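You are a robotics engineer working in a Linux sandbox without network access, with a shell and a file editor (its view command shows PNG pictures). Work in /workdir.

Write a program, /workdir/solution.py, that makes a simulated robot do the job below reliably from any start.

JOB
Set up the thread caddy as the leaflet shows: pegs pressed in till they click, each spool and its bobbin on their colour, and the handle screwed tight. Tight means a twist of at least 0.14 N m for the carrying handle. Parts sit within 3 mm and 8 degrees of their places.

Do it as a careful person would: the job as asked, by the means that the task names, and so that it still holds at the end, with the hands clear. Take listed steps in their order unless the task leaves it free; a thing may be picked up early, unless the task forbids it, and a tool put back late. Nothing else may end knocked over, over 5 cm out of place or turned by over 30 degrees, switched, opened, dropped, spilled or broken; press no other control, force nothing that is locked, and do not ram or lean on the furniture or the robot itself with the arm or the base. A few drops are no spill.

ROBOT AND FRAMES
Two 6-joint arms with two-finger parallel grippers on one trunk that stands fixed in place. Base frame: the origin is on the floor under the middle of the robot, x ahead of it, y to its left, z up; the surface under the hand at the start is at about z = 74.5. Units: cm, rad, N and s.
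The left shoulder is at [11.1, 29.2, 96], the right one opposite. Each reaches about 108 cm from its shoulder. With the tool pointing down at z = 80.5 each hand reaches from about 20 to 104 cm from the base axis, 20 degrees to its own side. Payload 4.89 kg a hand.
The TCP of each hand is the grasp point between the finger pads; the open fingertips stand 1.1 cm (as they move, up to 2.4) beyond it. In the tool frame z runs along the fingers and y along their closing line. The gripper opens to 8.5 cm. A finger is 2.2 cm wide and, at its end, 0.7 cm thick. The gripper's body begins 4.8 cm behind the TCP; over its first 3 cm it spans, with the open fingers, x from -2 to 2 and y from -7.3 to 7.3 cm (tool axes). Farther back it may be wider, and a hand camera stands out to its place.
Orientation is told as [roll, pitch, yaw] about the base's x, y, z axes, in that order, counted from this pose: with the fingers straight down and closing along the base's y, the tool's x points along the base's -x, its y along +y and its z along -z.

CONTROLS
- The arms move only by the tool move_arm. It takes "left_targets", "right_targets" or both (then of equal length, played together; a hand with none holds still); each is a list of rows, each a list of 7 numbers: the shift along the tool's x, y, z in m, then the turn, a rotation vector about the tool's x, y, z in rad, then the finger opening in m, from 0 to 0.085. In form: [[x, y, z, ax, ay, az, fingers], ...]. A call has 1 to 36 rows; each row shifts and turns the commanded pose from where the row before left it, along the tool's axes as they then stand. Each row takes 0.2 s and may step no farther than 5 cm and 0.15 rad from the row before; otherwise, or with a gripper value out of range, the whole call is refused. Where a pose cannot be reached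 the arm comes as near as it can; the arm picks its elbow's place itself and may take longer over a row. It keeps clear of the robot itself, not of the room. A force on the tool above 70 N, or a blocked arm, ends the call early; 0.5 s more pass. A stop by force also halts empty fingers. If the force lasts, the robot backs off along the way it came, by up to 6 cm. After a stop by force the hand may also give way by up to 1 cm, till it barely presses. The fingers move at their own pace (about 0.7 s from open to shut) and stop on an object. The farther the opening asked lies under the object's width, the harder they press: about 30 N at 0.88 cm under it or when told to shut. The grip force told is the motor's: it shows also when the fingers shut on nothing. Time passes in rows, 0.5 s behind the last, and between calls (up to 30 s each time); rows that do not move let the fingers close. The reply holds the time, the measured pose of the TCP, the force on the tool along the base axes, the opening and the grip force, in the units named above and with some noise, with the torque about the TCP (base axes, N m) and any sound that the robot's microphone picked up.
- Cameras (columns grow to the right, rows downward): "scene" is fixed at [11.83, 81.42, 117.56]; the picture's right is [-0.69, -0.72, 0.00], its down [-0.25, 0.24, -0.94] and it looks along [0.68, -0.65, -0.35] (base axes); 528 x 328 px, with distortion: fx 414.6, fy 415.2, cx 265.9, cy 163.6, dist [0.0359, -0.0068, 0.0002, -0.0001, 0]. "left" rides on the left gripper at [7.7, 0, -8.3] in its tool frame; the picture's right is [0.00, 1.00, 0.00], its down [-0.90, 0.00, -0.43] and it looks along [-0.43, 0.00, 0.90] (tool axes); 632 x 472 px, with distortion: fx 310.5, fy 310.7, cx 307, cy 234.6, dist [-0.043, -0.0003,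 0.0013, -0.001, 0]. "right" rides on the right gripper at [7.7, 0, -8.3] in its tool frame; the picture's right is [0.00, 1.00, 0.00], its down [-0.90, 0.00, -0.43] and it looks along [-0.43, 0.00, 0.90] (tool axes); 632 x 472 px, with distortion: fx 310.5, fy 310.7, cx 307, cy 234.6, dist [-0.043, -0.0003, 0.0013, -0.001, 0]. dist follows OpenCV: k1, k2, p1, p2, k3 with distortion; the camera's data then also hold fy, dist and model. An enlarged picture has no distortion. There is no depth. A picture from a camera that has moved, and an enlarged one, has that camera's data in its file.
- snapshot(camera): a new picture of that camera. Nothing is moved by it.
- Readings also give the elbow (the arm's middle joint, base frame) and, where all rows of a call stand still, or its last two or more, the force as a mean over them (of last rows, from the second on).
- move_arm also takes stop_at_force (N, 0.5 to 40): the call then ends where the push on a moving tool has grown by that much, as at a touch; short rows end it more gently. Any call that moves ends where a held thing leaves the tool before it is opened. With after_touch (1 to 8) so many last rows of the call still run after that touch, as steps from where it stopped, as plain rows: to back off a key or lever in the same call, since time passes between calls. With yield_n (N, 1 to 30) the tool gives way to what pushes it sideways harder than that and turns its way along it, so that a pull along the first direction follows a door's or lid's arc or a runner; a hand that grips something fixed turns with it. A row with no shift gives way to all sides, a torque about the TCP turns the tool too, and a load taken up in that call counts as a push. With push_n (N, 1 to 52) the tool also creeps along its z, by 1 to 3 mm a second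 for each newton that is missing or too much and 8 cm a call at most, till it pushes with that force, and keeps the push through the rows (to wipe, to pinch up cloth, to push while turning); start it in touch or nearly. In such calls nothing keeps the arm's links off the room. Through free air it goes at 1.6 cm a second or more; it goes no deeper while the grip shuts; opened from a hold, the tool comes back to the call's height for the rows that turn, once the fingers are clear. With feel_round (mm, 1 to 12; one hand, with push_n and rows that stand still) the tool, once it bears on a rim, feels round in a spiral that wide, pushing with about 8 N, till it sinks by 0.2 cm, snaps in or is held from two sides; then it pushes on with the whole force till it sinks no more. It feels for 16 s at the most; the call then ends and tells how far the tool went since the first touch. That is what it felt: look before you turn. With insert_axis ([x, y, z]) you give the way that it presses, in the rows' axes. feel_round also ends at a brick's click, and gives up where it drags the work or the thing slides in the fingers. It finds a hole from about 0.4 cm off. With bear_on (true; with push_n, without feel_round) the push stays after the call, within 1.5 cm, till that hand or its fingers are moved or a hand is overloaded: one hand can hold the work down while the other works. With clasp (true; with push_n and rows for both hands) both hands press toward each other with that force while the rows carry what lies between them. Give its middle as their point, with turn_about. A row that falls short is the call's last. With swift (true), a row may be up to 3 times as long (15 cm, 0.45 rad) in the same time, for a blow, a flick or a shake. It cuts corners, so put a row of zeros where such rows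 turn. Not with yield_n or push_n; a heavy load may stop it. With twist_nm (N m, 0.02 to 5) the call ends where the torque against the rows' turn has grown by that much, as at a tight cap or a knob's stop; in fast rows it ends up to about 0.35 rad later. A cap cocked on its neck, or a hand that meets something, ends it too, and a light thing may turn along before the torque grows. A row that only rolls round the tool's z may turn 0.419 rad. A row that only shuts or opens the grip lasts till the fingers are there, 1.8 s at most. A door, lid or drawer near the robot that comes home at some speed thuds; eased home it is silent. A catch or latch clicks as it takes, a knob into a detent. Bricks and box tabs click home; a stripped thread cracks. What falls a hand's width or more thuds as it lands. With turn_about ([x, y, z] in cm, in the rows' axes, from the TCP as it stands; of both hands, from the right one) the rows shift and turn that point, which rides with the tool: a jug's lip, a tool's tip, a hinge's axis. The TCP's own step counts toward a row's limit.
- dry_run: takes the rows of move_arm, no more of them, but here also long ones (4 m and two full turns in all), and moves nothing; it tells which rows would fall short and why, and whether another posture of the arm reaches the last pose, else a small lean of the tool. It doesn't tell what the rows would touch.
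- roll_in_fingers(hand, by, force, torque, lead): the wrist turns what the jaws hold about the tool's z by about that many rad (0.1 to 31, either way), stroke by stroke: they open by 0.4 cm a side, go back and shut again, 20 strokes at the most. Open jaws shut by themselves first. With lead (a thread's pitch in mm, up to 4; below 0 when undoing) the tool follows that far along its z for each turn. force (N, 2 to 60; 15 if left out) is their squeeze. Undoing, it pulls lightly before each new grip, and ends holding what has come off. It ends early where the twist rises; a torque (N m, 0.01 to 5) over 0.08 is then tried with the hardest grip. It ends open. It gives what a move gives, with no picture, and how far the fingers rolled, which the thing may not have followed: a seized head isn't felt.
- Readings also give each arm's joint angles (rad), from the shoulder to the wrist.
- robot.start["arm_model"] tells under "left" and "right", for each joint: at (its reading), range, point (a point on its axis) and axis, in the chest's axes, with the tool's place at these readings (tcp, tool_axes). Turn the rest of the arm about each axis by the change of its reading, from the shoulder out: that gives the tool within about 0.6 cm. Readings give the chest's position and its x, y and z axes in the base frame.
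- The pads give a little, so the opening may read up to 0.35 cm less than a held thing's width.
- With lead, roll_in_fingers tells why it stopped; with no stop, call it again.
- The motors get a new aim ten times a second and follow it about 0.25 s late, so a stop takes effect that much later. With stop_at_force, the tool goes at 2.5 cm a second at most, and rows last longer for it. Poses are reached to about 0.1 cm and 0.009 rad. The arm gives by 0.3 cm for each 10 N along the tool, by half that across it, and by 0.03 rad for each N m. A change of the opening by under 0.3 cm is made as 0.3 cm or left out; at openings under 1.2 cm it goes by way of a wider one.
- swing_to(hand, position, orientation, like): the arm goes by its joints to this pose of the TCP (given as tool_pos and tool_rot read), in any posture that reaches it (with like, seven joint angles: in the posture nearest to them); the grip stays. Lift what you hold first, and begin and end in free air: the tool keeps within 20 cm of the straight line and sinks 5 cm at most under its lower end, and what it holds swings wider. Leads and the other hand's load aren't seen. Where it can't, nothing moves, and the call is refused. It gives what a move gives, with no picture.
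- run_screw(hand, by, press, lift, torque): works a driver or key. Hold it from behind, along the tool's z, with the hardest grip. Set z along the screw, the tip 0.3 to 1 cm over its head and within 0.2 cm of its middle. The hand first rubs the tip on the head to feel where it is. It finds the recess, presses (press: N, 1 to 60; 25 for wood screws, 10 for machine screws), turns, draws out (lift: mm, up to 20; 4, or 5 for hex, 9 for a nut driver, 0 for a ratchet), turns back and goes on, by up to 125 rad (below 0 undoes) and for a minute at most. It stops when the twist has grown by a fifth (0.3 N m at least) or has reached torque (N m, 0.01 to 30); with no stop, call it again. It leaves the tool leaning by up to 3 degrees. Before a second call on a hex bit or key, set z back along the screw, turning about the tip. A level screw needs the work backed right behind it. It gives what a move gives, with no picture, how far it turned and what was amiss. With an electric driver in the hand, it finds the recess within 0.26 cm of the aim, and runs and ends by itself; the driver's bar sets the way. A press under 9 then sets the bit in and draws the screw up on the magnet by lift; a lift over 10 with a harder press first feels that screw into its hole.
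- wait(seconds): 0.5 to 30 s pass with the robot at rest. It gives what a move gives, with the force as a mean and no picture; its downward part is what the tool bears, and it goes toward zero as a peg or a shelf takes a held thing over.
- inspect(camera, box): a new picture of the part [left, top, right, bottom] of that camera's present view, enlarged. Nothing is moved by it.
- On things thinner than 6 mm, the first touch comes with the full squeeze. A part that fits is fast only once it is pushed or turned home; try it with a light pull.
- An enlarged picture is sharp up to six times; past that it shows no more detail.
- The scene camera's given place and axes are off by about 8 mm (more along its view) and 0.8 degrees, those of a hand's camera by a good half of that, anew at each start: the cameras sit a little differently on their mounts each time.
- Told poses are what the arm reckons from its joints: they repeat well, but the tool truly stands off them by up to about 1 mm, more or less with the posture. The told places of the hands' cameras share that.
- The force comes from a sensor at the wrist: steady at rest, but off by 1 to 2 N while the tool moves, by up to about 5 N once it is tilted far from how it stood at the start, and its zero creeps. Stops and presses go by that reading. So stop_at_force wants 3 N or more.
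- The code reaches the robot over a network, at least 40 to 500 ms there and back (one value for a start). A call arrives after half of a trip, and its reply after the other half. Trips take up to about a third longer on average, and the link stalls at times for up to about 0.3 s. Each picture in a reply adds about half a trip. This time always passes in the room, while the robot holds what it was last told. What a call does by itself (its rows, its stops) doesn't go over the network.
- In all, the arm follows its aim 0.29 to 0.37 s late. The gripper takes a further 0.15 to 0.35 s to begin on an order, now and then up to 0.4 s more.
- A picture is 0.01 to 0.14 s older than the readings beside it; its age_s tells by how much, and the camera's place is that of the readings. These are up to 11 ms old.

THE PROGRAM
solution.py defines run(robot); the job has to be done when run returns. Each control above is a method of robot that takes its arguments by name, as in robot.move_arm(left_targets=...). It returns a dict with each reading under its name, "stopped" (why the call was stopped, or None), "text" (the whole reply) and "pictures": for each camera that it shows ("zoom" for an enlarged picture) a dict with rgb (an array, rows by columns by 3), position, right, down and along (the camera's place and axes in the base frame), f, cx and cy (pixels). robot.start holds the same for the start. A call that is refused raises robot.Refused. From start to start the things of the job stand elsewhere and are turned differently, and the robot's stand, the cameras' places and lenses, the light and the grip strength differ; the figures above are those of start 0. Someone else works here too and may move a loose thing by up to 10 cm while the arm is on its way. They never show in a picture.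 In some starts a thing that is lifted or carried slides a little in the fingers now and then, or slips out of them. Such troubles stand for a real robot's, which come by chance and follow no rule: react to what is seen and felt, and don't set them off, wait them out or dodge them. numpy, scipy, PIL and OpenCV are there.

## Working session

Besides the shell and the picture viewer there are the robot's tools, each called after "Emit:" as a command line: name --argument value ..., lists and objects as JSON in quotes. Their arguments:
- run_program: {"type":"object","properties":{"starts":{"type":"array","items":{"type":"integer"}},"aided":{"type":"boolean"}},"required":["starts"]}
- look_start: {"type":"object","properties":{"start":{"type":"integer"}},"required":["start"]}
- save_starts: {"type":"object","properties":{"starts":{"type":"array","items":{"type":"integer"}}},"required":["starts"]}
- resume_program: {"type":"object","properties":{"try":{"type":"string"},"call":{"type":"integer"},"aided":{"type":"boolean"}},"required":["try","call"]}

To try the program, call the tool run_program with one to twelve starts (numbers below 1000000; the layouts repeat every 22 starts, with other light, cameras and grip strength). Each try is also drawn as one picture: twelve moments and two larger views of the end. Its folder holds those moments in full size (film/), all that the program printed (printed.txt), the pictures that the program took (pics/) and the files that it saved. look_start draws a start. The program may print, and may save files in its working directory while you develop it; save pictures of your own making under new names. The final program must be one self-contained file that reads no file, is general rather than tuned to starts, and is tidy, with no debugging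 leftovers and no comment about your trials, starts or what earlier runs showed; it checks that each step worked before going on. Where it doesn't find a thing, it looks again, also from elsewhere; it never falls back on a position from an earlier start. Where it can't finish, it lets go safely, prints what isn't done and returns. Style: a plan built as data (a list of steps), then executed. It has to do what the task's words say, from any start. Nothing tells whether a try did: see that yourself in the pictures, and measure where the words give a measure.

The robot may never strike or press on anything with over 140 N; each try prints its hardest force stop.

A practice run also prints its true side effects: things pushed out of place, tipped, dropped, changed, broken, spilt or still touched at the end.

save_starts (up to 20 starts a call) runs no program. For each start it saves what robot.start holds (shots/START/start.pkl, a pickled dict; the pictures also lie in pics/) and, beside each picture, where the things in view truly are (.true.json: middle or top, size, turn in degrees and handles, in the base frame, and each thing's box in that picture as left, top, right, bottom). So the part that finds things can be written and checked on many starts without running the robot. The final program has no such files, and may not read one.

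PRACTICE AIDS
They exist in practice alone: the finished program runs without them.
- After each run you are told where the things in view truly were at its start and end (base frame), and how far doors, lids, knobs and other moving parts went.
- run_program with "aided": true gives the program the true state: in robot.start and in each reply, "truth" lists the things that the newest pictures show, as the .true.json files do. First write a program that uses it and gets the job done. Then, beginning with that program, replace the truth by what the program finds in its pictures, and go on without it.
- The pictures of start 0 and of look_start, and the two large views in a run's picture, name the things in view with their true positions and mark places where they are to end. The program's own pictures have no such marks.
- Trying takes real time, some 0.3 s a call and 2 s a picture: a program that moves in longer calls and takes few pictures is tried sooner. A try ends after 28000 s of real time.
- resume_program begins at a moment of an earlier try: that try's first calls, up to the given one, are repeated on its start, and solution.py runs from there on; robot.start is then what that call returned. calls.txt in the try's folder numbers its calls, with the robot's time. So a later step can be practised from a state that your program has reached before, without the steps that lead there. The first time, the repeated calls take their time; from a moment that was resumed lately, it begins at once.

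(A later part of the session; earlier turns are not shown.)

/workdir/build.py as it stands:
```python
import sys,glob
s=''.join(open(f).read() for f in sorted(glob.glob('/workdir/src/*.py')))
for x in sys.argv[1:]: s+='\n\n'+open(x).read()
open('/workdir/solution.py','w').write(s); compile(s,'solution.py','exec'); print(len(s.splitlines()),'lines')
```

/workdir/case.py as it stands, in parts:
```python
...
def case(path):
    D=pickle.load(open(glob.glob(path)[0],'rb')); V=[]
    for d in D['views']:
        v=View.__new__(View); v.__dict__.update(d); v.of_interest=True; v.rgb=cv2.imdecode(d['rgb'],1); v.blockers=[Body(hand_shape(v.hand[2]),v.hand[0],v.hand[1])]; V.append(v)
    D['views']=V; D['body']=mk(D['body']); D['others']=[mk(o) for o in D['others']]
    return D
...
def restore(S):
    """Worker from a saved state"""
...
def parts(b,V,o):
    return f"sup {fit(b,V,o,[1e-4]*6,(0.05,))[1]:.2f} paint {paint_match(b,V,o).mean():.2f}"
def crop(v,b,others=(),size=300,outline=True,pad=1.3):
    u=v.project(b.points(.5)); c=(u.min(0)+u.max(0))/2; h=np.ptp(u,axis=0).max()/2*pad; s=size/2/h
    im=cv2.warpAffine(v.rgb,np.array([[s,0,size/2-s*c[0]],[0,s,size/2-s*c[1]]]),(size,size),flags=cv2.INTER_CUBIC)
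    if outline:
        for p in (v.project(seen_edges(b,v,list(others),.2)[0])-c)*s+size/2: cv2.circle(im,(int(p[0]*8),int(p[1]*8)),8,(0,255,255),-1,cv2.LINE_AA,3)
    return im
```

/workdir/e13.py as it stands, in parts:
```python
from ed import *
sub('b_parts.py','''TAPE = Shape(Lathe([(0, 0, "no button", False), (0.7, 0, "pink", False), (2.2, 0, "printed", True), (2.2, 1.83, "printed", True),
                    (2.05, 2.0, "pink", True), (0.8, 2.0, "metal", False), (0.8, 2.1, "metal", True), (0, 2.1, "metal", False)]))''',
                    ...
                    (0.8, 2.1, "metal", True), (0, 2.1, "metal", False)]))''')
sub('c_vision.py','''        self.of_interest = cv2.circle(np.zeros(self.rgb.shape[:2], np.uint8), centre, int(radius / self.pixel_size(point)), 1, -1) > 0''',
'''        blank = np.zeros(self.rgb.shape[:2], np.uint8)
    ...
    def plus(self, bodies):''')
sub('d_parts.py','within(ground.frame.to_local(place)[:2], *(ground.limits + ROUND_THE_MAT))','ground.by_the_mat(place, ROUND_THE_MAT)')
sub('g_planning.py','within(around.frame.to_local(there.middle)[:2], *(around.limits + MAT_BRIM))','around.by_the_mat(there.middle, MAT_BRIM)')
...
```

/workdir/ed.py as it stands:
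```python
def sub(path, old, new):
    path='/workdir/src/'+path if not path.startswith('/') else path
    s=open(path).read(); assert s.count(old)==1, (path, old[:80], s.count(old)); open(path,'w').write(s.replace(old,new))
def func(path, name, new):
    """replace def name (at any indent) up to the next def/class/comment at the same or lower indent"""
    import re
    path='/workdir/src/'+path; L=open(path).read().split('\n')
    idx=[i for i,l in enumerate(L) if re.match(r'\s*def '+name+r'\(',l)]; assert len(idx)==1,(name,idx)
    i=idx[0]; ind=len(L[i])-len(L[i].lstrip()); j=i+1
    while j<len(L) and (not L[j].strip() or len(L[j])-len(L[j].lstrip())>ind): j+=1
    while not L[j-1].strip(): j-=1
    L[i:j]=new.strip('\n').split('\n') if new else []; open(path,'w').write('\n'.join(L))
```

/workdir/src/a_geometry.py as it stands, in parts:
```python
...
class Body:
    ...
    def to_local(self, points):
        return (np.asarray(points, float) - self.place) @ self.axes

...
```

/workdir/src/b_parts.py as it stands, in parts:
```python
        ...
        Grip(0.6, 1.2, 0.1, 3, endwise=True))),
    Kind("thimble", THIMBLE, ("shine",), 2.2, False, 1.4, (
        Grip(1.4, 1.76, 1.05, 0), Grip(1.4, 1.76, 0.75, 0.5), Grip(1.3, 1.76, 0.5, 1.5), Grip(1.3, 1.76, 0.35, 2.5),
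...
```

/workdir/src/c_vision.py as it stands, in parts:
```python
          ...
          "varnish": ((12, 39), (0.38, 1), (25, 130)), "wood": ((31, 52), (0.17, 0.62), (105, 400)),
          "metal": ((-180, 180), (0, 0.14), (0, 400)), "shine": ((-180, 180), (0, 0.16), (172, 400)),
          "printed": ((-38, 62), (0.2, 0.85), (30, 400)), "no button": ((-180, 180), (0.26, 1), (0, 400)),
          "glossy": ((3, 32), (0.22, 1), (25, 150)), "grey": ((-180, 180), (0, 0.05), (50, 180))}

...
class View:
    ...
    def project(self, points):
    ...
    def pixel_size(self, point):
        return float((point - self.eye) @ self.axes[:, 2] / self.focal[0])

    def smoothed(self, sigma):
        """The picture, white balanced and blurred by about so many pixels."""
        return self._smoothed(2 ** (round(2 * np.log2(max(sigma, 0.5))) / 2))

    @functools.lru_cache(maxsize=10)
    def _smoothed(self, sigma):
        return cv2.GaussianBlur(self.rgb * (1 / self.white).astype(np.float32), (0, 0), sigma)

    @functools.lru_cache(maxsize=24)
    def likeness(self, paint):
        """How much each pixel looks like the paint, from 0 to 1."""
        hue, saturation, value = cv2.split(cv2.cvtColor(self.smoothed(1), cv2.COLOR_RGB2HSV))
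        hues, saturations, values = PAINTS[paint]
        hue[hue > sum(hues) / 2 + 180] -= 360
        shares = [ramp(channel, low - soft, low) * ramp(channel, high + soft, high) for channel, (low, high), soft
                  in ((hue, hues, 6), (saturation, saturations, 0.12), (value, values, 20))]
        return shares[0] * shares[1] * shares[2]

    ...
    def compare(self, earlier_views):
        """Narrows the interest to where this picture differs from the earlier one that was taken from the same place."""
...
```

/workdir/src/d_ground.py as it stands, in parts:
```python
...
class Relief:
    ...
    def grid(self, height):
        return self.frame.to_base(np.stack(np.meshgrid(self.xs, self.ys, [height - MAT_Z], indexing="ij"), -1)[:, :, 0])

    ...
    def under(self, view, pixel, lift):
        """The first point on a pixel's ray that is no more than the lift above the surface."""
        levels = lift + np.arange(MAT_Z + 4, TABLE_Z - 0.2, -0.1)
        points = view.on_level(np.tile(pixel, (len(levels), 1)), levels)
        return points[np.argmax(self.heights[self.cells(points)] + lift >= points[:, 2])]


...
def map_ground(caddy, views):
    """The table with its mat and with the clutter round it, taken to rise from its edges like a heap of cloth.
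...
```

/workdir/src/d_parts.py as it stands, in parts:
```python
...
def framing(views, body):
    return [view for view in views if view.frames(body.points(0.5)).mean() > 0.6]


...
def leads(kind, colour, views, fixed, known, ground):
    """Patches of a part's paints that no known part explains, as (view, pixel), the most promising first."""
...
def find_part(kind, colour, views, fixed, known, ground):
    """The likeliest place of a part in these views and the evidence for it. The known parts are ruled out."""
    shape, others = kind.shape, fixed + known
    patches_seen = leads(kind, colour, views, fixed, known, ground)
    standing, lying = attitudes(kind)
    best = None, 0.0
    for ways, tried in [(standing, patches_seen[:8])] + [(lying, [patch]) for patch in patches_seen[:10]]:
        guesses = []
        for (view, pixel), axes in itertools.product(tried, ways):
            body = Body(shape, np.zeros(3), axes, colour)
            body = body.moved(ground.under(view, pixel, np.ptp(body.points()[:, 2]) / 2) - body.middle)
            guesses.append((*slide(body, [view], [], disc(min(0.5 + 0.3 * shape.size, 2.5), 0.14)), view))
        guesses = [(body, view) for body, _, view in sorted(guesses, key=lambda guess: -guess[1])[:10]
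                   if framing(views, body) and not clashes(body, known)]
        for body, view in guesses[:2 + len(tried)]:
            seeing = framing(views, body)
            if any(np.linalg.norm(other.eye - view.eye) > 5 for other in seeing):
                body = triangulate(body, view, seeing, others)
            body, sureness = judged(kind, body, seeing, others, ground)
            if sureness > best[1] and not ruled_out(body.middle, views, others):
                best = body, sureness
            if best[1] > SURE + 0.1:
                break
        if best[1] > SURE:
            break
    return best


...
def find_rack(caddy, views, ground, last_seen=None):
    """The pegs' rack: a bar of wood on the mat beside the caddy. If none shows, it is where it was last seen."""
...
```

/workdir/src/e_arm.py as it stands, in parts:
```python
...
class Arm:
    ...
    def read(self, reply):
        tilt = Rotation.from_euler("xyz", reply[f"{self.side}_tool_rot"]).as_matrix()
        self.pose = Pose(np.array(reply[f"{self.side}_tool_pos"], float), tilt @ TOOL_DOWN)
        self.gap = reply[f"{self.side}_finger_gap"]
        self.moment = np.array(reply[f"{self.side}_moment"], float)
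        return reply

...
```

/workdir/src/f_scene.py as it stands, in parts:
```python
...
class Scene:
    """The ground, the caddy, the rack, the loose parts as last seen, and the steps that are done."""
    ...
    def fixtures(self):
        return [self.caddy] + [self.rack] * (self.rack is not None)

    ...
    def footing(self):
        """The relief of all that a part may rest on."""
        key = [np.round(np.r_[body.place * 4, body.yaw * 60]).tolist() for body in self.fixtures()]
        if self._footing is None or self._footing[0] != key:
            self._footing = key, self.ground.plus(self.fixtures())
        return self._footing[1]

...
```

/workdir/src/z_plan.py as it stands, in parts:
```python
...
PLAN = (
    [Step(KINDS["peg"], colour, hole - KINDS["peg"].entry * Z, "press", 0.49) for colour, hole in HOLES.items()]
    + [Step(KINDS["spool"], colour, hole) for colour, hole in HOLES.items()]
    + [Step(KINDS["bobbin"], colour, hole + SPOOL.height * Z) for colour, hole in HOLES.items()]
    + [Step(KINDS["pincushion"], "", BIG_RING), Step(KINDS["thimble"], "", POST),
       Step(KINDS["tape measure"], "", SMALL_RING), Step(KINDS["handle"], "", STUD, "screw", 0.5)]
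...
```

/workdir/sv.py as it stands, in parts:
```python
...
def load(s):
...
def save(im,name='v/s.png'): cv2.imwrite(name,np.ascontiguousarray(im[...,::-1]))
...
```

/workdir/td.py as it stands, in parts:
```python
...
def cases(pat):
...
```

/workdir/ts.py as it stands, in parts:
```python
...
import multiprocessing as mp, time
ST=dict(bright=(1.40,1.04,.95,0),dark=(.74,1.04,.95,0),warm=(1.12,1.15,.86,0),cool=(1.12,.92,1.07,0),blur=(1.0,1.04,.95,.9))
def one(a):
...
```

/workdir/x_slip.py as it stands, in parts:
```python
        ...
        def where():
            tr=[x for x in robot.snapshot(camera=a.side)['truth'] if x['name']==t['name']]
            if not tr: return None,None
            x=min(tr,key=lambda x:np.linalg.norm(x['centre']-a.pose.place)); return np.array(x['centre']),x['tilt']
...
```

```bash
cd /workdir && export OMP_NUM_THREADS=1 OPENBLAS_NUM_THREADS=1 && cat > e15.py <<'E'
from ed import *
sub('c_vision.py','''    @functools.lru_cache(maxsize=24)
    def likeness(self, paint):''','''    def tints(self):
        """Each pixel's hue, saturation and value. What is burnt out is restored as for white, pale wood or pink."""
        channels = cv2.split(self.smoothed(1))
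        burnt = [channel > 248 / gain for channel, gain in zip(channels, self.white)]
        top = functools.reduce(np.maximum, channels)
        red, green, blue = (np.where(mask, top, channel) for mask, channel in zip(burnt, channels))
        red = np.maximum(red, burnt[0] * np.maximum(1.5 * green - 0.5 * blue, 2.5 * blue - 1.5 * green))
        return cv2.split(cv2.cvtColor(cv2.merge([red, green, blue]), cv2.COLOR_RGB2HSV))

    @functools.lru_cache(maxsize=24)
    def likeness(self, paint):''')
sub('c_vision.py','''cv2.split(cv2.cvtColor(self.smoothed(1), cv2.COLOR_RGB2HSV))''','self.tints()')
E
python e15.py; sed -i 's/ST=dict(/ST=dict(b13=(1.3,1.04,.95,0),/' ts.py; (python ts.py bright b13 warm cool blur > o1.txt 2>&1 &) ; sleep 570; cat o1.txt
```

```text
027_start80 bright look0.83/0.57 
027_start81 bright look0.84/0.65 purple spool d99.0 e0.00
027_start83 bright look0.82/0.59 
027_start85 bright look0.84/0.71 
027_start92 bright look0.81/0.57 
027_start80 b13 look0.86/0.71 
027_start81 b13 look0.86/0.73 
027_start83 b13 look0.83/0.74 
027_start85 b13 look0.89/0.71 
027_start92 b13 look0.81/0.64 
027_start80 warm look0.89/0.71 
027_start81 warm look0.87/0.73 
027_start83 warm look0.89/0.74 thimble d99.0 e0.00
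027_start85 warm look0.89/0.71 
027_start92 warm look0.88/0.66 
027_start80 cool look0.88/0.70 
027_start81 cool look0.83/0.71 
027_start83 cool look0.86/0.75 
027_start85 cool look0.89/0.71 
027_start92 cool look0.85/0.72 
027_start80 blur look0.87/0.68 
027_start81 blur look0.82/0.69 
```

```bash
cd /workdir && export OMP_NUM_THREADS=1 OPENBLAS_NUM_THREADS=1; sleep 60; tail -3 o1.txt; grep -e ' read' -e thimble runs/027_start83/log.txt | cut -c1-200; cat > t35.py <<'E'
from case import *
import multiprocessing as mp
def one(d):
    fs=sorted(glob.glob(d+'/*_survey.pkl'))
    if not fs: return ''
    D=case(fs[0]); sc=restore(D['state']).scene; V=D['views']; st=PLAN[16]
    if st not in sc.loose: return d[5:]+' none'
    b=sc.loose[st]; g=sc.footing(); Ls=leads(st.kind,'',V,sc.fixtures(),sc.parts(but=st),g)
    rank=[i for i,(v,u) in enumerate(Ls) if np.linalg.norm(v.project(b.middle)-u)*v.pixel_size(b.middle)<1.5]
    h,e=find_part(st.kind,'',V,sc.fixtures(),sc.parts(but=st),g)
    return f"{d[14:]} {rank}/{len(Ls)} e{e:.2f} d{np.linalg.norm(h.middle-b.middle) if h else 99:.1f}"
if __name__=='__main__':
    cv2.setNumThreads(1)
    with mp.Pool(2) as p: print(' | '.join(p.map(one,sorted(glob.glob('runs/02[578]*')))))
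E
python t35.py
```

```text
027_start83 blur look0.87/0.71 
027_start85 blur look0.86/0.68 
027_start92 blur look0.84/0.67 
84s read 16 pics 20s  
988s == thimble call 426 real 2997
1361s read 16 pics 1s  
66 [1, 2]/82 e0.84 d0.0 | 68 [2, 5]/70 e0.84 d0.0 | 70 [0, 2]/68 e0.90 d0.0 | 71 [0, 3]/54 e0.84 d0.0 | 72 [6, 7]/86 e0.85 d0.0 | 73 [4, 6]/94 e0.80 d0.0 | 75 [1, 2]/81 e0.86 d0.0 | 76 [6, 9]/84 e0.86 d0.0 | 77 [4, 5]/77 e0.85 d0.0 | 79 [5, 6]/72 e0.85 d0.0 | 80 [2, 3]/92 e0.88 d0.0 | 81 [2, 5]/78 e0.87 d0.0 | 82 [0, 6]/72 e0.84 d0.0 | 83 [6, 8]/86 e0.88 d0.0 | 027_start84 none | 85 [3, 4]/84 e0.89 d0.0 | 90 [0, 3]/76 e0.84 d0.0 | 92 [1, 2]/77 e0.82 d0.0 | 10 [0, 1]/81 e0.86 d0.0 | 12 [2, 6, 8]/90 e0.86 d0.0 | 20 [0, 1]/73 e0.78 d0.0 | 21 [2, 6]/98 e0.80 d0.0 | 5 [4, 5]/89 e0.88 d0.0 | 7 [0, 6]/78 e0.91 d0.0
```

```bash
cd /workdir && export OMP_NUM_THREADS=1 OPENBLAS_NUM_THREADS=1 && cat > t36.py <<'E'
from case import *
ims=[]
for r in ('027_start84','027_start83','025_start72','025_start76'):
    fs=sorted(glob.glob(f'runs/{r}/*_survey.pkl')); D=case(fs[0]); sc=restore(D['state']).scene; V=D['views']; st=PLAN[16]
    b=sc.loose.get(st) or restore(case(fs[1])['state']).scene.loose[st]; g=sc.footing(); Ls=leads(st.kind,'',V,sc.fixtures(),sc.parts(but=st),g)
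    print(r,[i for i,(v,u) in enumerate(Ls) if np.linalg.norm(v.project(b.middle)-u)*v.pixel_size(b.middle)<1.5],[tuple(sc.caddy.to_local(g.under(v,u,.3)).round().astype(int).tolist()) for v,u in Ls[:10]])
    for v,u in Ls[:10]:
        im=cv2.getRectSubPix(v.rgb,(120,120),tuple(map(float,u))); cv2.circle(im,(60,60),2,(255,0,0),-1); ims.append(im)
save(grid(ims,10))
E
python t36.py
```

```text
027_start84 [32, 36] [(-26, 38, 0), (-5, 62, 0), (-13, 44, 0), (-1, 45, 0), (-5, 56, 0), (-22, 57, 0), (-28, -24, 0), (15, 31, 0), (-11, 59, 0), (-20, 52, 0)]
027_start83 [6, 8] [(-21, 49, 0), (-1, 46, 0), (-5, 52, 0), (-1, 46, 0), (-6, 50, 0), (-28, 47, 0), (8, -17, 0), (-25, 47, 0), (8, -15, 0), (-9, 48, 0)]
025_start72 [6, 7] [(-28, -25, 0), (-25, 56, 0), (-28, -25, 0), (-22, 57, 0), (-28, -45, 0), (-15, 59, 0), (9, -24, 0), (9, -26, 0), (9, 34, 0), (10, 39, 0)]
025_start76 [6, 9] [(-25, 48, 0), (9, 34, 0), (-25, 54, 0), (-25, 44, 0), (-1, 46, 0), (-20, 51, 0), (2, -18, 0), (-22, 57, 0), (-1, 59, 0), (2, -19, 0)]
```

View /workdir/v/s.png

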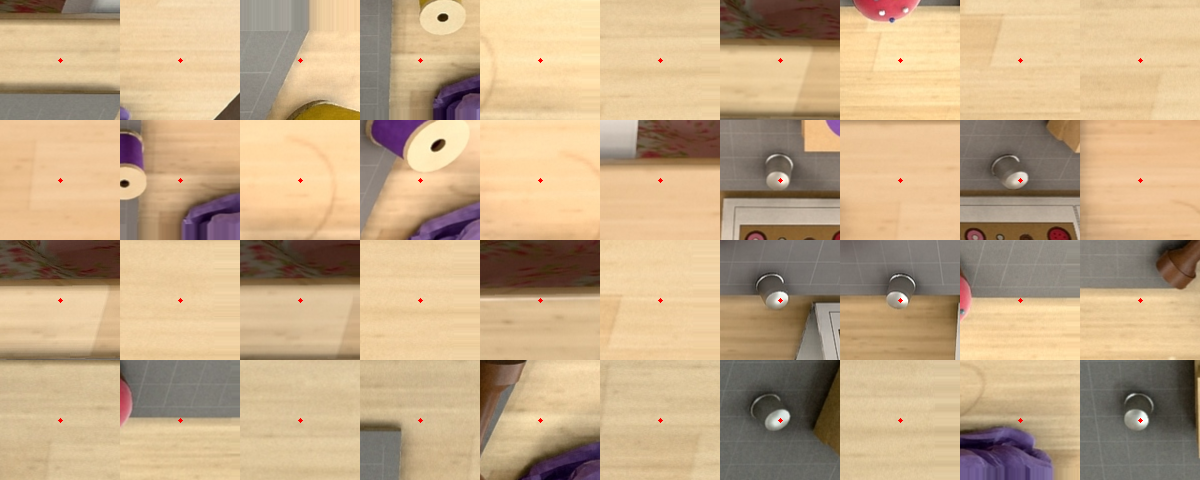

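```bash
cd /workdir && export OMP_NUM_THREADS=1 OPENBLAS_NUM_THREADS=1 && cat > e16.py <<'E'
from ed import *
sub('c_vision.py','''"shine": ((-180, 180), (0, 0.16), (172, 400)),
          "printed": ((-38, 62), (0.2, 0.85), (30, 400)), "no button": ((-180, 180), (0.26, 1), (0, 400)),
          "glossy": ((3, 32), (0.22, 1), (25, 150)), "grey": ((-180, 180), (0, 0.05), (50, 180))}''','''"grey": ((-180, 180), (0, 0.05), (50, 180)),
          "shine": ((-180, 180), (0, 0.06), (172, 400)), "sheen": ((-180, 180), (0, 0.16), (172, 400)),
          "printed": ((-38, 62), (0.2, 0.85), (30, 400)), "no button": ((-180, 180), (0.26, 1), (0, 400)),
          "glossy": ((3, 32), (0.22, 1), (25, 150))}''')
sub('b_parts.py','("shine",)','("shine", "sheen")')
sub('d_parts.py','''    best = None, 0.0
    for ways, tried in [(standing, patches_seen[:8])] + [(lying, [patch]) for patch in patches_seen[:10]]:
''','''    best = None, 0.0
    for ways, tried in [(standing, patches_seen[:8]), *((lying, [patch]) for patch in patches_seen[:10]),
                        (standing, patches_seen[8:60])]:
''')
E
python e16.py; python t35.py; python t36.py; cat td.py
```

```text
66 [0, 1]/87 e0.84 d0.0 | 68 [0, 1]/73 e0.84 d0.0 | 70 [0, 1]/70 e0.90 d0.0 | 71 [0, 1]/58 e0.84 d0.0 | 72 [0, 1]/89 e0.85 d0.0 | 73 [0, 1]/101 e0.80 d0.0 | 75 [0, 1]/87 e0.86 d0.0 | 76 [0, 1]/86 e0.86 d0.0 | 77 [0, 1]/82 e0.85 d0.0 | 79 [0, 1]/78 e0.85 d0.0 | 80 [0, 1]/97 e0.88 d0.0 | 81 [0, 1]/92 e0.87 d0.0 | 82 [0, 1]/78 e0.84 d0.0 | 83 [0, 1]/92 e0.88 d0.0 | 027_start84 none | 85 [0, 1]/85 e0.89 d0.0 | 90 [0, 1]/82 e0.84 d0.0 | 92 [0, 1]/85 e0.82 d0.0 | 10 [0, 1]/86 e0.86 d0.0 | 12 [0, 1, 2]/93 e0.86 d0.0 | 20 [0, 1]/82 e0.78 d0.0 | 21 [0, 1]/103 e0.80 d0.0 | 5 [0, 1]/93 e0.88 d0.0 | 7 [0, 1]/85 e0.91 d0.0
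027_start84 [9, 12] [(-26, 38, 0), (-5, 62, 0), (-13, 44, 0), (-1, 45, 0), (-5, 56, 0), (-22, 57, 0), (-28, -24, 0), (15, 31, 0), (-11, 59, 0), (9, -16, 0)]
027_start83 [0, 1] [(8, -17, 0), (8, -15, 0), (-21, 49, 0), (-1, 46, 0), (-5, 52, 0), (-1, 46, 0), (-23, 55, 0), (-3, 56, 0), (-6, 50, 0), (-28, 47, 0)]
025_start72 [0, 1] [(9, -24, 0), (9, -26, 0), (-28, -25, 0), (-25, 56, 0), (-28, -25, 0), (-22, 57, 0), (-28, -45, 0), (-15, 59, 0), (9, 34, 0), (10, 39, 0)]
025_start76 [0, 1] [(2, -18, 0), (2, -19, 0), (-25, 48, 0), (9, 34, 0), (-25, 54, 0), (-25, 44, 0), (-1, 46, 0), (-20, 51, 0), (-22, 57, 0), (-1, 59, 0)]
"""re-read the first survey after each drop; prints where the dropped part is found, and where it was picked next"""
from case import *
import time,os,re,multiprocessing as mp
def cases(pat):
    for d in sorted(glob.glob('runs/'+pat)):
        fs=sorted(glob.glob(d+'/*_survey.pkl')); k=0; dropped=False; lines=open(d+'/log.txt').read().splitlines()
        for i,l in enumerate(lines):
            if 'FORCED' in l or 'slipped' in l: dropped=True
            if re.match(r'\d+s (read|survey)',l):
                if dropped:
                    nxt=next((x for x in lines[i:] if ' pick ' in x),''); m=re.search(r'at (\[.*?\])',nxt)
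                    yield fs[k],fs[0],m and m.group(1)
                k+=1; dropped=False
def one(c):
    f,f0,nxt=c; D=case(f); sc=restore(D['state']).scene; first=case(f0)['views'][:16]; st=PLAN[D['step']]
    if 'was' in D: sc.loose={PLAN[k]:mk(b) for k,b in D['was'].items()}
    else: sc.loose.pop(st,0)
    V=D['views'][:16]
    for v in V: v.compare(first)
    t=time.time(); r=sc.read(V,st); b=sc.loose.get(st); p=sc.caddy.to_local(b.middle) if b else np.zeros(3)
    d=np.linalg.norm(p-np.array(nxt[1:-1].split(),float)) if nxt else 9
    im=[crop(v,b,size=200,pad=1.6) for v in (framing(V,b)*2)[:2]] if b and (d>.4 or r[st]<.6) else []
    return f"{f[5:-11]} {st.kind.name[:3]} {time.time()-t:.0f}s e{r[st]:.2f} d{d:.1f}"+(f" {p.round(1)} next {nxt}" if im else ''),im
if __name__=='__main__':
    cv2.setNumThreads(1); ims=[]
    with mp.Pool(2) as p:
        for r,im in p.imap(one,[c for a in sys.argv[1:] for c in cases(a)]): print(r,flush=True); ims+=im
    if ims: save(grid(ims,6))
```

View /workdir/v/s.png

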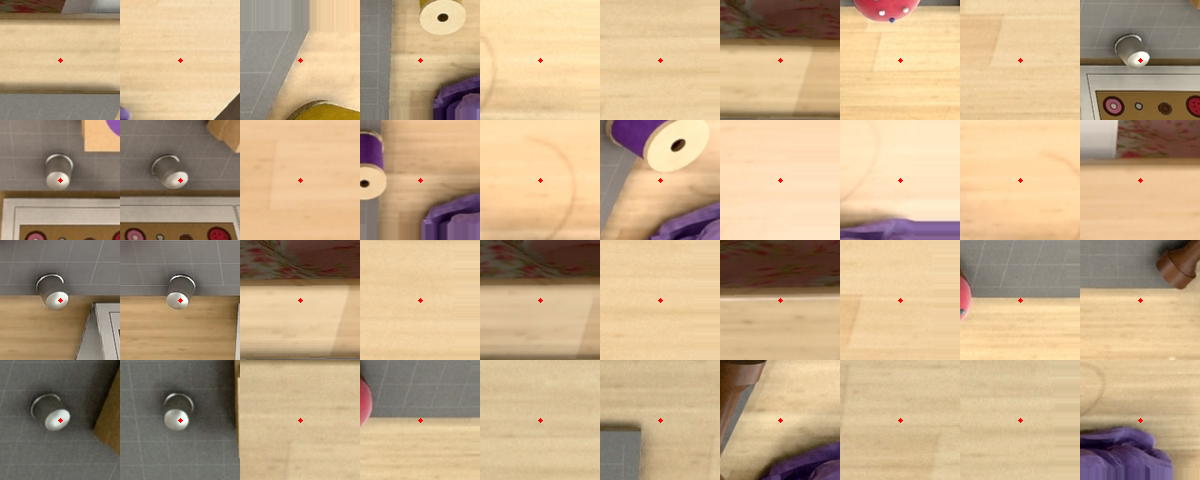

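```bash
cd /workdir && export OMP_NUM_THREADS=1 OPENBLAS_NUM_THREADS=1; cat > t37.py <<'E'
from case import *
import multiprocessing as mp, time
def one(d):
    sv=sorted(glob.glob(d+'/*_survey.pkl'))
    if not sv or not glob.glob(d+'/state00.pkl'): return ''
    D=case(sv[0]); ref=restore(pickle.load(open(d+'/state00.pkl','rb'))).scene; V=D['views']; out=[]; t=time.time()
    sc=Scene(PLAN,ref.caddy); sc.ground=map_ground(ref.ground.frame,V); sc.rack=find_rack(sc.caddy,V,sc.ground)
    dh=sc.ground.heights-ref.ground.heights
    if (abs(dh)>1.5).sum()>100: out.append(f'!ground +{(dh>1.5).sum()} -{(dh<-1.5).sum()}')
    if not sc.rack or np.linalg.norm(sc.rack.place-ref.rack.place)>.3: out.append('!rack')
    for st,e in sc.read(V).items():
        dd=np.linalg.norm(sc.loose[st].middle-ref.loose[st].middle) if e and st in ref.loose else 99
        if dd>.5 or e<.58: out.append(f'{st.name} d{dd:.1f} e{e:.2f}')
    return f"{d[14:]} {time.time()-t:.0f}s "+', '.join(out)
if __name__=='__main__':
    cv2.setNumThreads(1)
    with mp.Pool(2) as p: print(' | '.join(p.map(one,sorted(glob.glob('runs/02[578]*')))))
E
python t37.py; timeout 330 python td.py '024*' '027*' | sed 's/_start/:/' | tr '\n' '|'
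```

```text
66 26s !ground +15 -62312 | 68 24s !ground +35 -61907 | 70 34s !ground +34 -62282 | 71 32s !ground +297 -61610, red bobbin d0.1 e0.57 | 72 21s !ground +44 -62632 | 73 34s !ground +37 -61896 | 75 22s !ground +21 -62319 | 76 21s !ground +42 -62928, peg of the blue hole d0.6 e0.87 | 77 28s !ground +342 -62361 | 79 26s !ground +73 -62472 | 80 25s  | 81 24s  | 82 31s !ground +53 -217 | 83 25s !ground +71 -97 | 84 28s !ground +60 -75, peg of the yellow hole d1.1 e0.89 | 85 25s  | 90 22s  | 92 31s  | 10 22s  | 12 36s !ground +54 -66 | 20 25s  | 21 25s !ground +45 -172 | 5 23s  | 7 48s !ground +54 -110
024:2/0085 pin 11s e0.55 d61.5 [ 4.  40.4  2. ] next [  2.7 -21.1   1.1]|024:2/0495 thi 9s e0.75 d0.1|024:2/0554 tap 8s e0.93 d0.1|024:6/0085 pin 9s e0.69 d0.2|024:6/0143 thi 9s e0.75 d0.1|024:6/0353 han 11s e0.76 d0.0|024:7/0086 pin 22s e0.67 d0.1|024:7/0181 thi 11s e0.75 d0.1|024:7/0274 tap 9s e0.83 d0.1|024:7/0335 han 16s e0.68 d0.1|024:9/0085 pin 13s e0.75 d0.0|024:9/0162 thi 10s e0.81 d0.1|024:9/0217 thi 11s e0.57 d2.1 [-16.5  -0.7  -0.2] next [-16.5  -2.4   1. ]|024:9/0328 tap 9s e0.93 d0.2|024:9/0366 tap 9s e0.91 d0.2|024:9/0463 han 16s e0.75 d0.1|027:82/0163 peg 12s e0.72 d0.1|027:90/0373 bob 10s e0.56 d0.1 [-18.3 -28.4   1. ] next [-18.4 -28.4   1. ]|027:92/0306 spo 9s e0.81 d0.0|027:92/0382 bob 6s e0.76 d0.1|027:92/0519 pin 6s e0.71 d0.1|027:92/0619 han 10s e0.78 d0.1|027:92/0657 han 11s e0.80 d0.0|
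```

```bash
cd /workdir && export OMP_NUM_THREADS=1 OPENBLAS_NUM_THREADS=1 && cat > t38.py <<'E'
import td
from case import *
c=[c for c in td.cases('024_start9') if '0217' in c[0]][0]; r,im=td.one(c); print(r)
f,f0,_=c; D=case(f); sc=restore(D['state']).scene; first=case(f0)['views'][:16]; st=PLAN[16]; V=D['views'][:16]; b=sc.loose[st]; g=sc.footing()
for v in V: v.compare(first)
Ls=leads(st.kind,'',V,sc.fixtures(),sc.parts(but=st),g); print(sc.caddy.to_local(b.middle),b.axis,[tuple(sc.caddy.to_local(g.under(v,u,.3)).round().astype(int).tolist()) for v,u in Ls[:10]])
if im: save(grid(im+[crop(v,b,size=200,pad=2.5) for v in framing(V,b)],6))
E
mv src src_new; cp -r src_bak4 src; python t38.py; rm -r src; mv src_new src; python t38.py
```

```text
024_start9/0217 thi 11s e0.57 d2.1 [-16.5  -0.7  -0.2] next [-16.5  -2.4   1. ]
[-16.54  -0.68  -0.22] [ 0.98 -0.19  0.09] [(-16, -1, 0), (-18, -4, 2), (-16, -1, 0), (-18, -5, 2)]
024_start9/0217 thi 11s e0.57 d2.1 [-16.5  -0.7  -0.2] next [-16.5  -2.4   1. ]
[-16.54  -0.68  -0.22] [ 0.98 -0.19  0.09] [(-16, -1, 0), (-16, -1, 0), (-18, -4, 2), (-18, -5, 2)]
```

View /workdir/v/s.png

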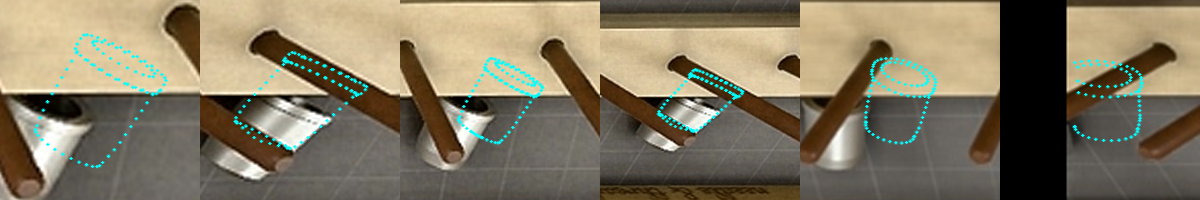

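```bash
cd /workdir && export OMP_NUM_THREADS=1 OPENBLAS_NUM_THREADS=1 && python build.py && rm -rf src_bak5 && cp -r src src_bak5 && wc -l solution.py && awk 'length>125' solution.py | wc -l && python -c "import ast;ast.parse(open('solution.py').read());import solution;print('ok')" && diff -r src src_bak4 | head -150; df -h /workdir | tail -1
```

```text
2180 lines
2180 solution.py
0
ok
diff -r src/b_parts.py src_bak4/b_parts.py
106c106
<     Kind("thimble", THIMBLE, ("shine", "sheen"), 2.2, False, 1.4, (
---
>     Kind("thimble", THIMBLE, ("shine",), 2.2, False, 1.4, (
diff -r src/c_vision.py src_bak4/c_vision.py
12,13c12
<           "metal": ((-180, 180), (0, 0.14), (0, 400)), "grey": ((-180, 180), (0, 0.05), (50, 180)),
<           "shine": ((-180, 180), (0, 0.06), (172, 400)), "sheen": ((-180, 180), (0, 0.16), (172, 400)),
---
>           "metal": ((-180, 180), (0, 0.14), (0, 400)), "shine": ((-180, 180), (0, 0.16), (172, 400)),
15c14
<           "glossy": ((3, 32), (0.22, 1), (25, 150))}
---
>           "glossy": ((3, 32), (0.22, 1), (25, 150)), "grey": ((-180, 180), (0, 0.05), (50, 180))}
100,108d98
<     def tints(self):
<         """Each pixel's hue, saturation and value. What is burnt out is restored as for white, pale wood or pink."""
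<         channels = cv2.split(self.smoothed(1))
<         burnt = [channel > 248 / gain for channel, gain in zip(channels, self.white)]
<         top = functools.reduce(np.maximum, channels)
<         red, green, blue = (np.where(mask, top, channel) for mask, channel in zip(burnt, channels))
<         red = np.maximum(red, burnt[0] * np.maximum(1.5 * green - 0.5 * blue, 2.5 * blue - 1.5 * green))
<         return cv2.split(cv2.cvtColor(cv2.merge([red, green, blue]), cv2.COLOR_RGB2HSV))
< 
112c102
<         hue, saturation, value = self.tints()
---
>         hue, saturation, value = cv2.split(cv2.cvtColor(self.smoothed(1), cv2.COLOR_RGB2HSV))
diff -r src/d_finding.py src_bak4/d_finding.py
17,19c17,19
<     """The caddy as the row of coloured discs in this view places it, or None. Their spacing tells how far off it is."""
<     discs = [(HOLES[colour], place - view.eye) for colour in COLOURS if colour != "yellow"
<              for _, place, area in patches(view, view.likeness(colour) > 0.3, MAT_Z + RISER, 8) if area < 19]
---
>     """The caddy as the row of coloured discs in this view places it, or None."""
>     discs = [(HOLES[colour], place) for colour in COLOURS if colour != "yellow"
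>              for _, place, area in patches(view, view.likeness(colour) > 0.3, MAT_Z + RISER, 8.5) if area < 16]
22,23c22
<         scale = (hole_a - hole_b)[1] / np.linalg.norm(a - b)
<         if abs(scale - 1) > 0.18:
---
>         if abs(np.linalg.norm(a - b) - (hole_a - hole_b)[1]) > 0.9 or hole_a[1] == hole_b[1]:
26,27c25,26
<         caddy = Body(CADDY, view.eye + (scale * (a + b) - axes @ (hole_a + hole_b)) / 2, axes)
<         if sum(np.linalg.norm(caddy.to_base(hole) - view.eye - scale * ray) < 0.6 for hole, ray in discs) >= 3:
---
>         caddy = Body(CADDY, (a + b - axes @ (hole_a + hole_b)) / 2, axes)
>         if sum(np.linalg.norm(caddy.to_base(hole) - place) < 0.6 for hole, place in discs) >= 3:
diff -r src/d_parts.py src_bak4/d_parts.py
173,174c173
<     for ways, tried in [(standing, patches_seen[:8]), *((lying, [patch]) for patch in patches_seen[:10]),
<                         (standing, patches_seen[8:60])]:
---
>     for ways, tried in [(standing, patches_seen[:8])] + [(lying, [patch]) for patch in patches_seen[:10]]:
/dev/vda        252G  9.0G   73G  12% /
```

```bash
cd /workdir; ls
```

```text
build.py
cal1.py
cal_left.pkl
cal_right.pkl
case.py
cstat.py
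data
dbg.py
dev.py
e1.py
e10.py
e11.py
e12.py
e13.py
e14.py
e15.py
e16.py
e2.py
e3.py
e4.py
e5.py
e6.py
e7.py
e8.py
e9.py
ed.py
fin.py
fin2.py
hfit.py
hfit2.py
hfit2.txt
hg.py
hshape.py
lib0.py
meas.py
mkcal.py
mkres.py
montage.py
montage2.py
o1.txt
o2.txt
ov.py
pics
runs
sh.py
shapefit.py
shapefit2.py
shapefit3.py
shapefit4.py
sheet.py
shots
sj.py
solution.py
src
src_bak1
src_bak2
src_bak3
src_bak4
src_bak5
start0
sv.py
sweep.py
t1.py
t10.py
t11.py
t12.py
t13.py
t14.py
t15.py
t16.py
t17.py
t18.py
t19.py
t2.py
t20.py
t21.py
t22.py
t23.py
t24.py
t25.py
t26.py
t27.py
t28.py
t29.py
t3.py
t30.py
t31.py
t32.py
t33.py
t34.py
t35.py
t36.py
t37.py
t38.py
t4.py
t5.py
t6.py
t7.py
t8.py
t9.py
tc.py
td.py
te.py
tf.py
tg.py
th.py
tl.py
tm.py
tp.py
tp2.py
tq.py
tr.py
tr2.py
ts.py
v
x_common.py
x_drop.py
x_force.py
x_h.py
x_handle.py
x_log.py
x_peg.py
x_pos.py
x_res.py
x_set.py
x_shirt.py
x_slip.py
x_survey.py
```

```bash
cd /workdir && md5sum solution.py
```

```text
2400b4b4d86ecb3930b9256f9dd76ef2  solution.py
```

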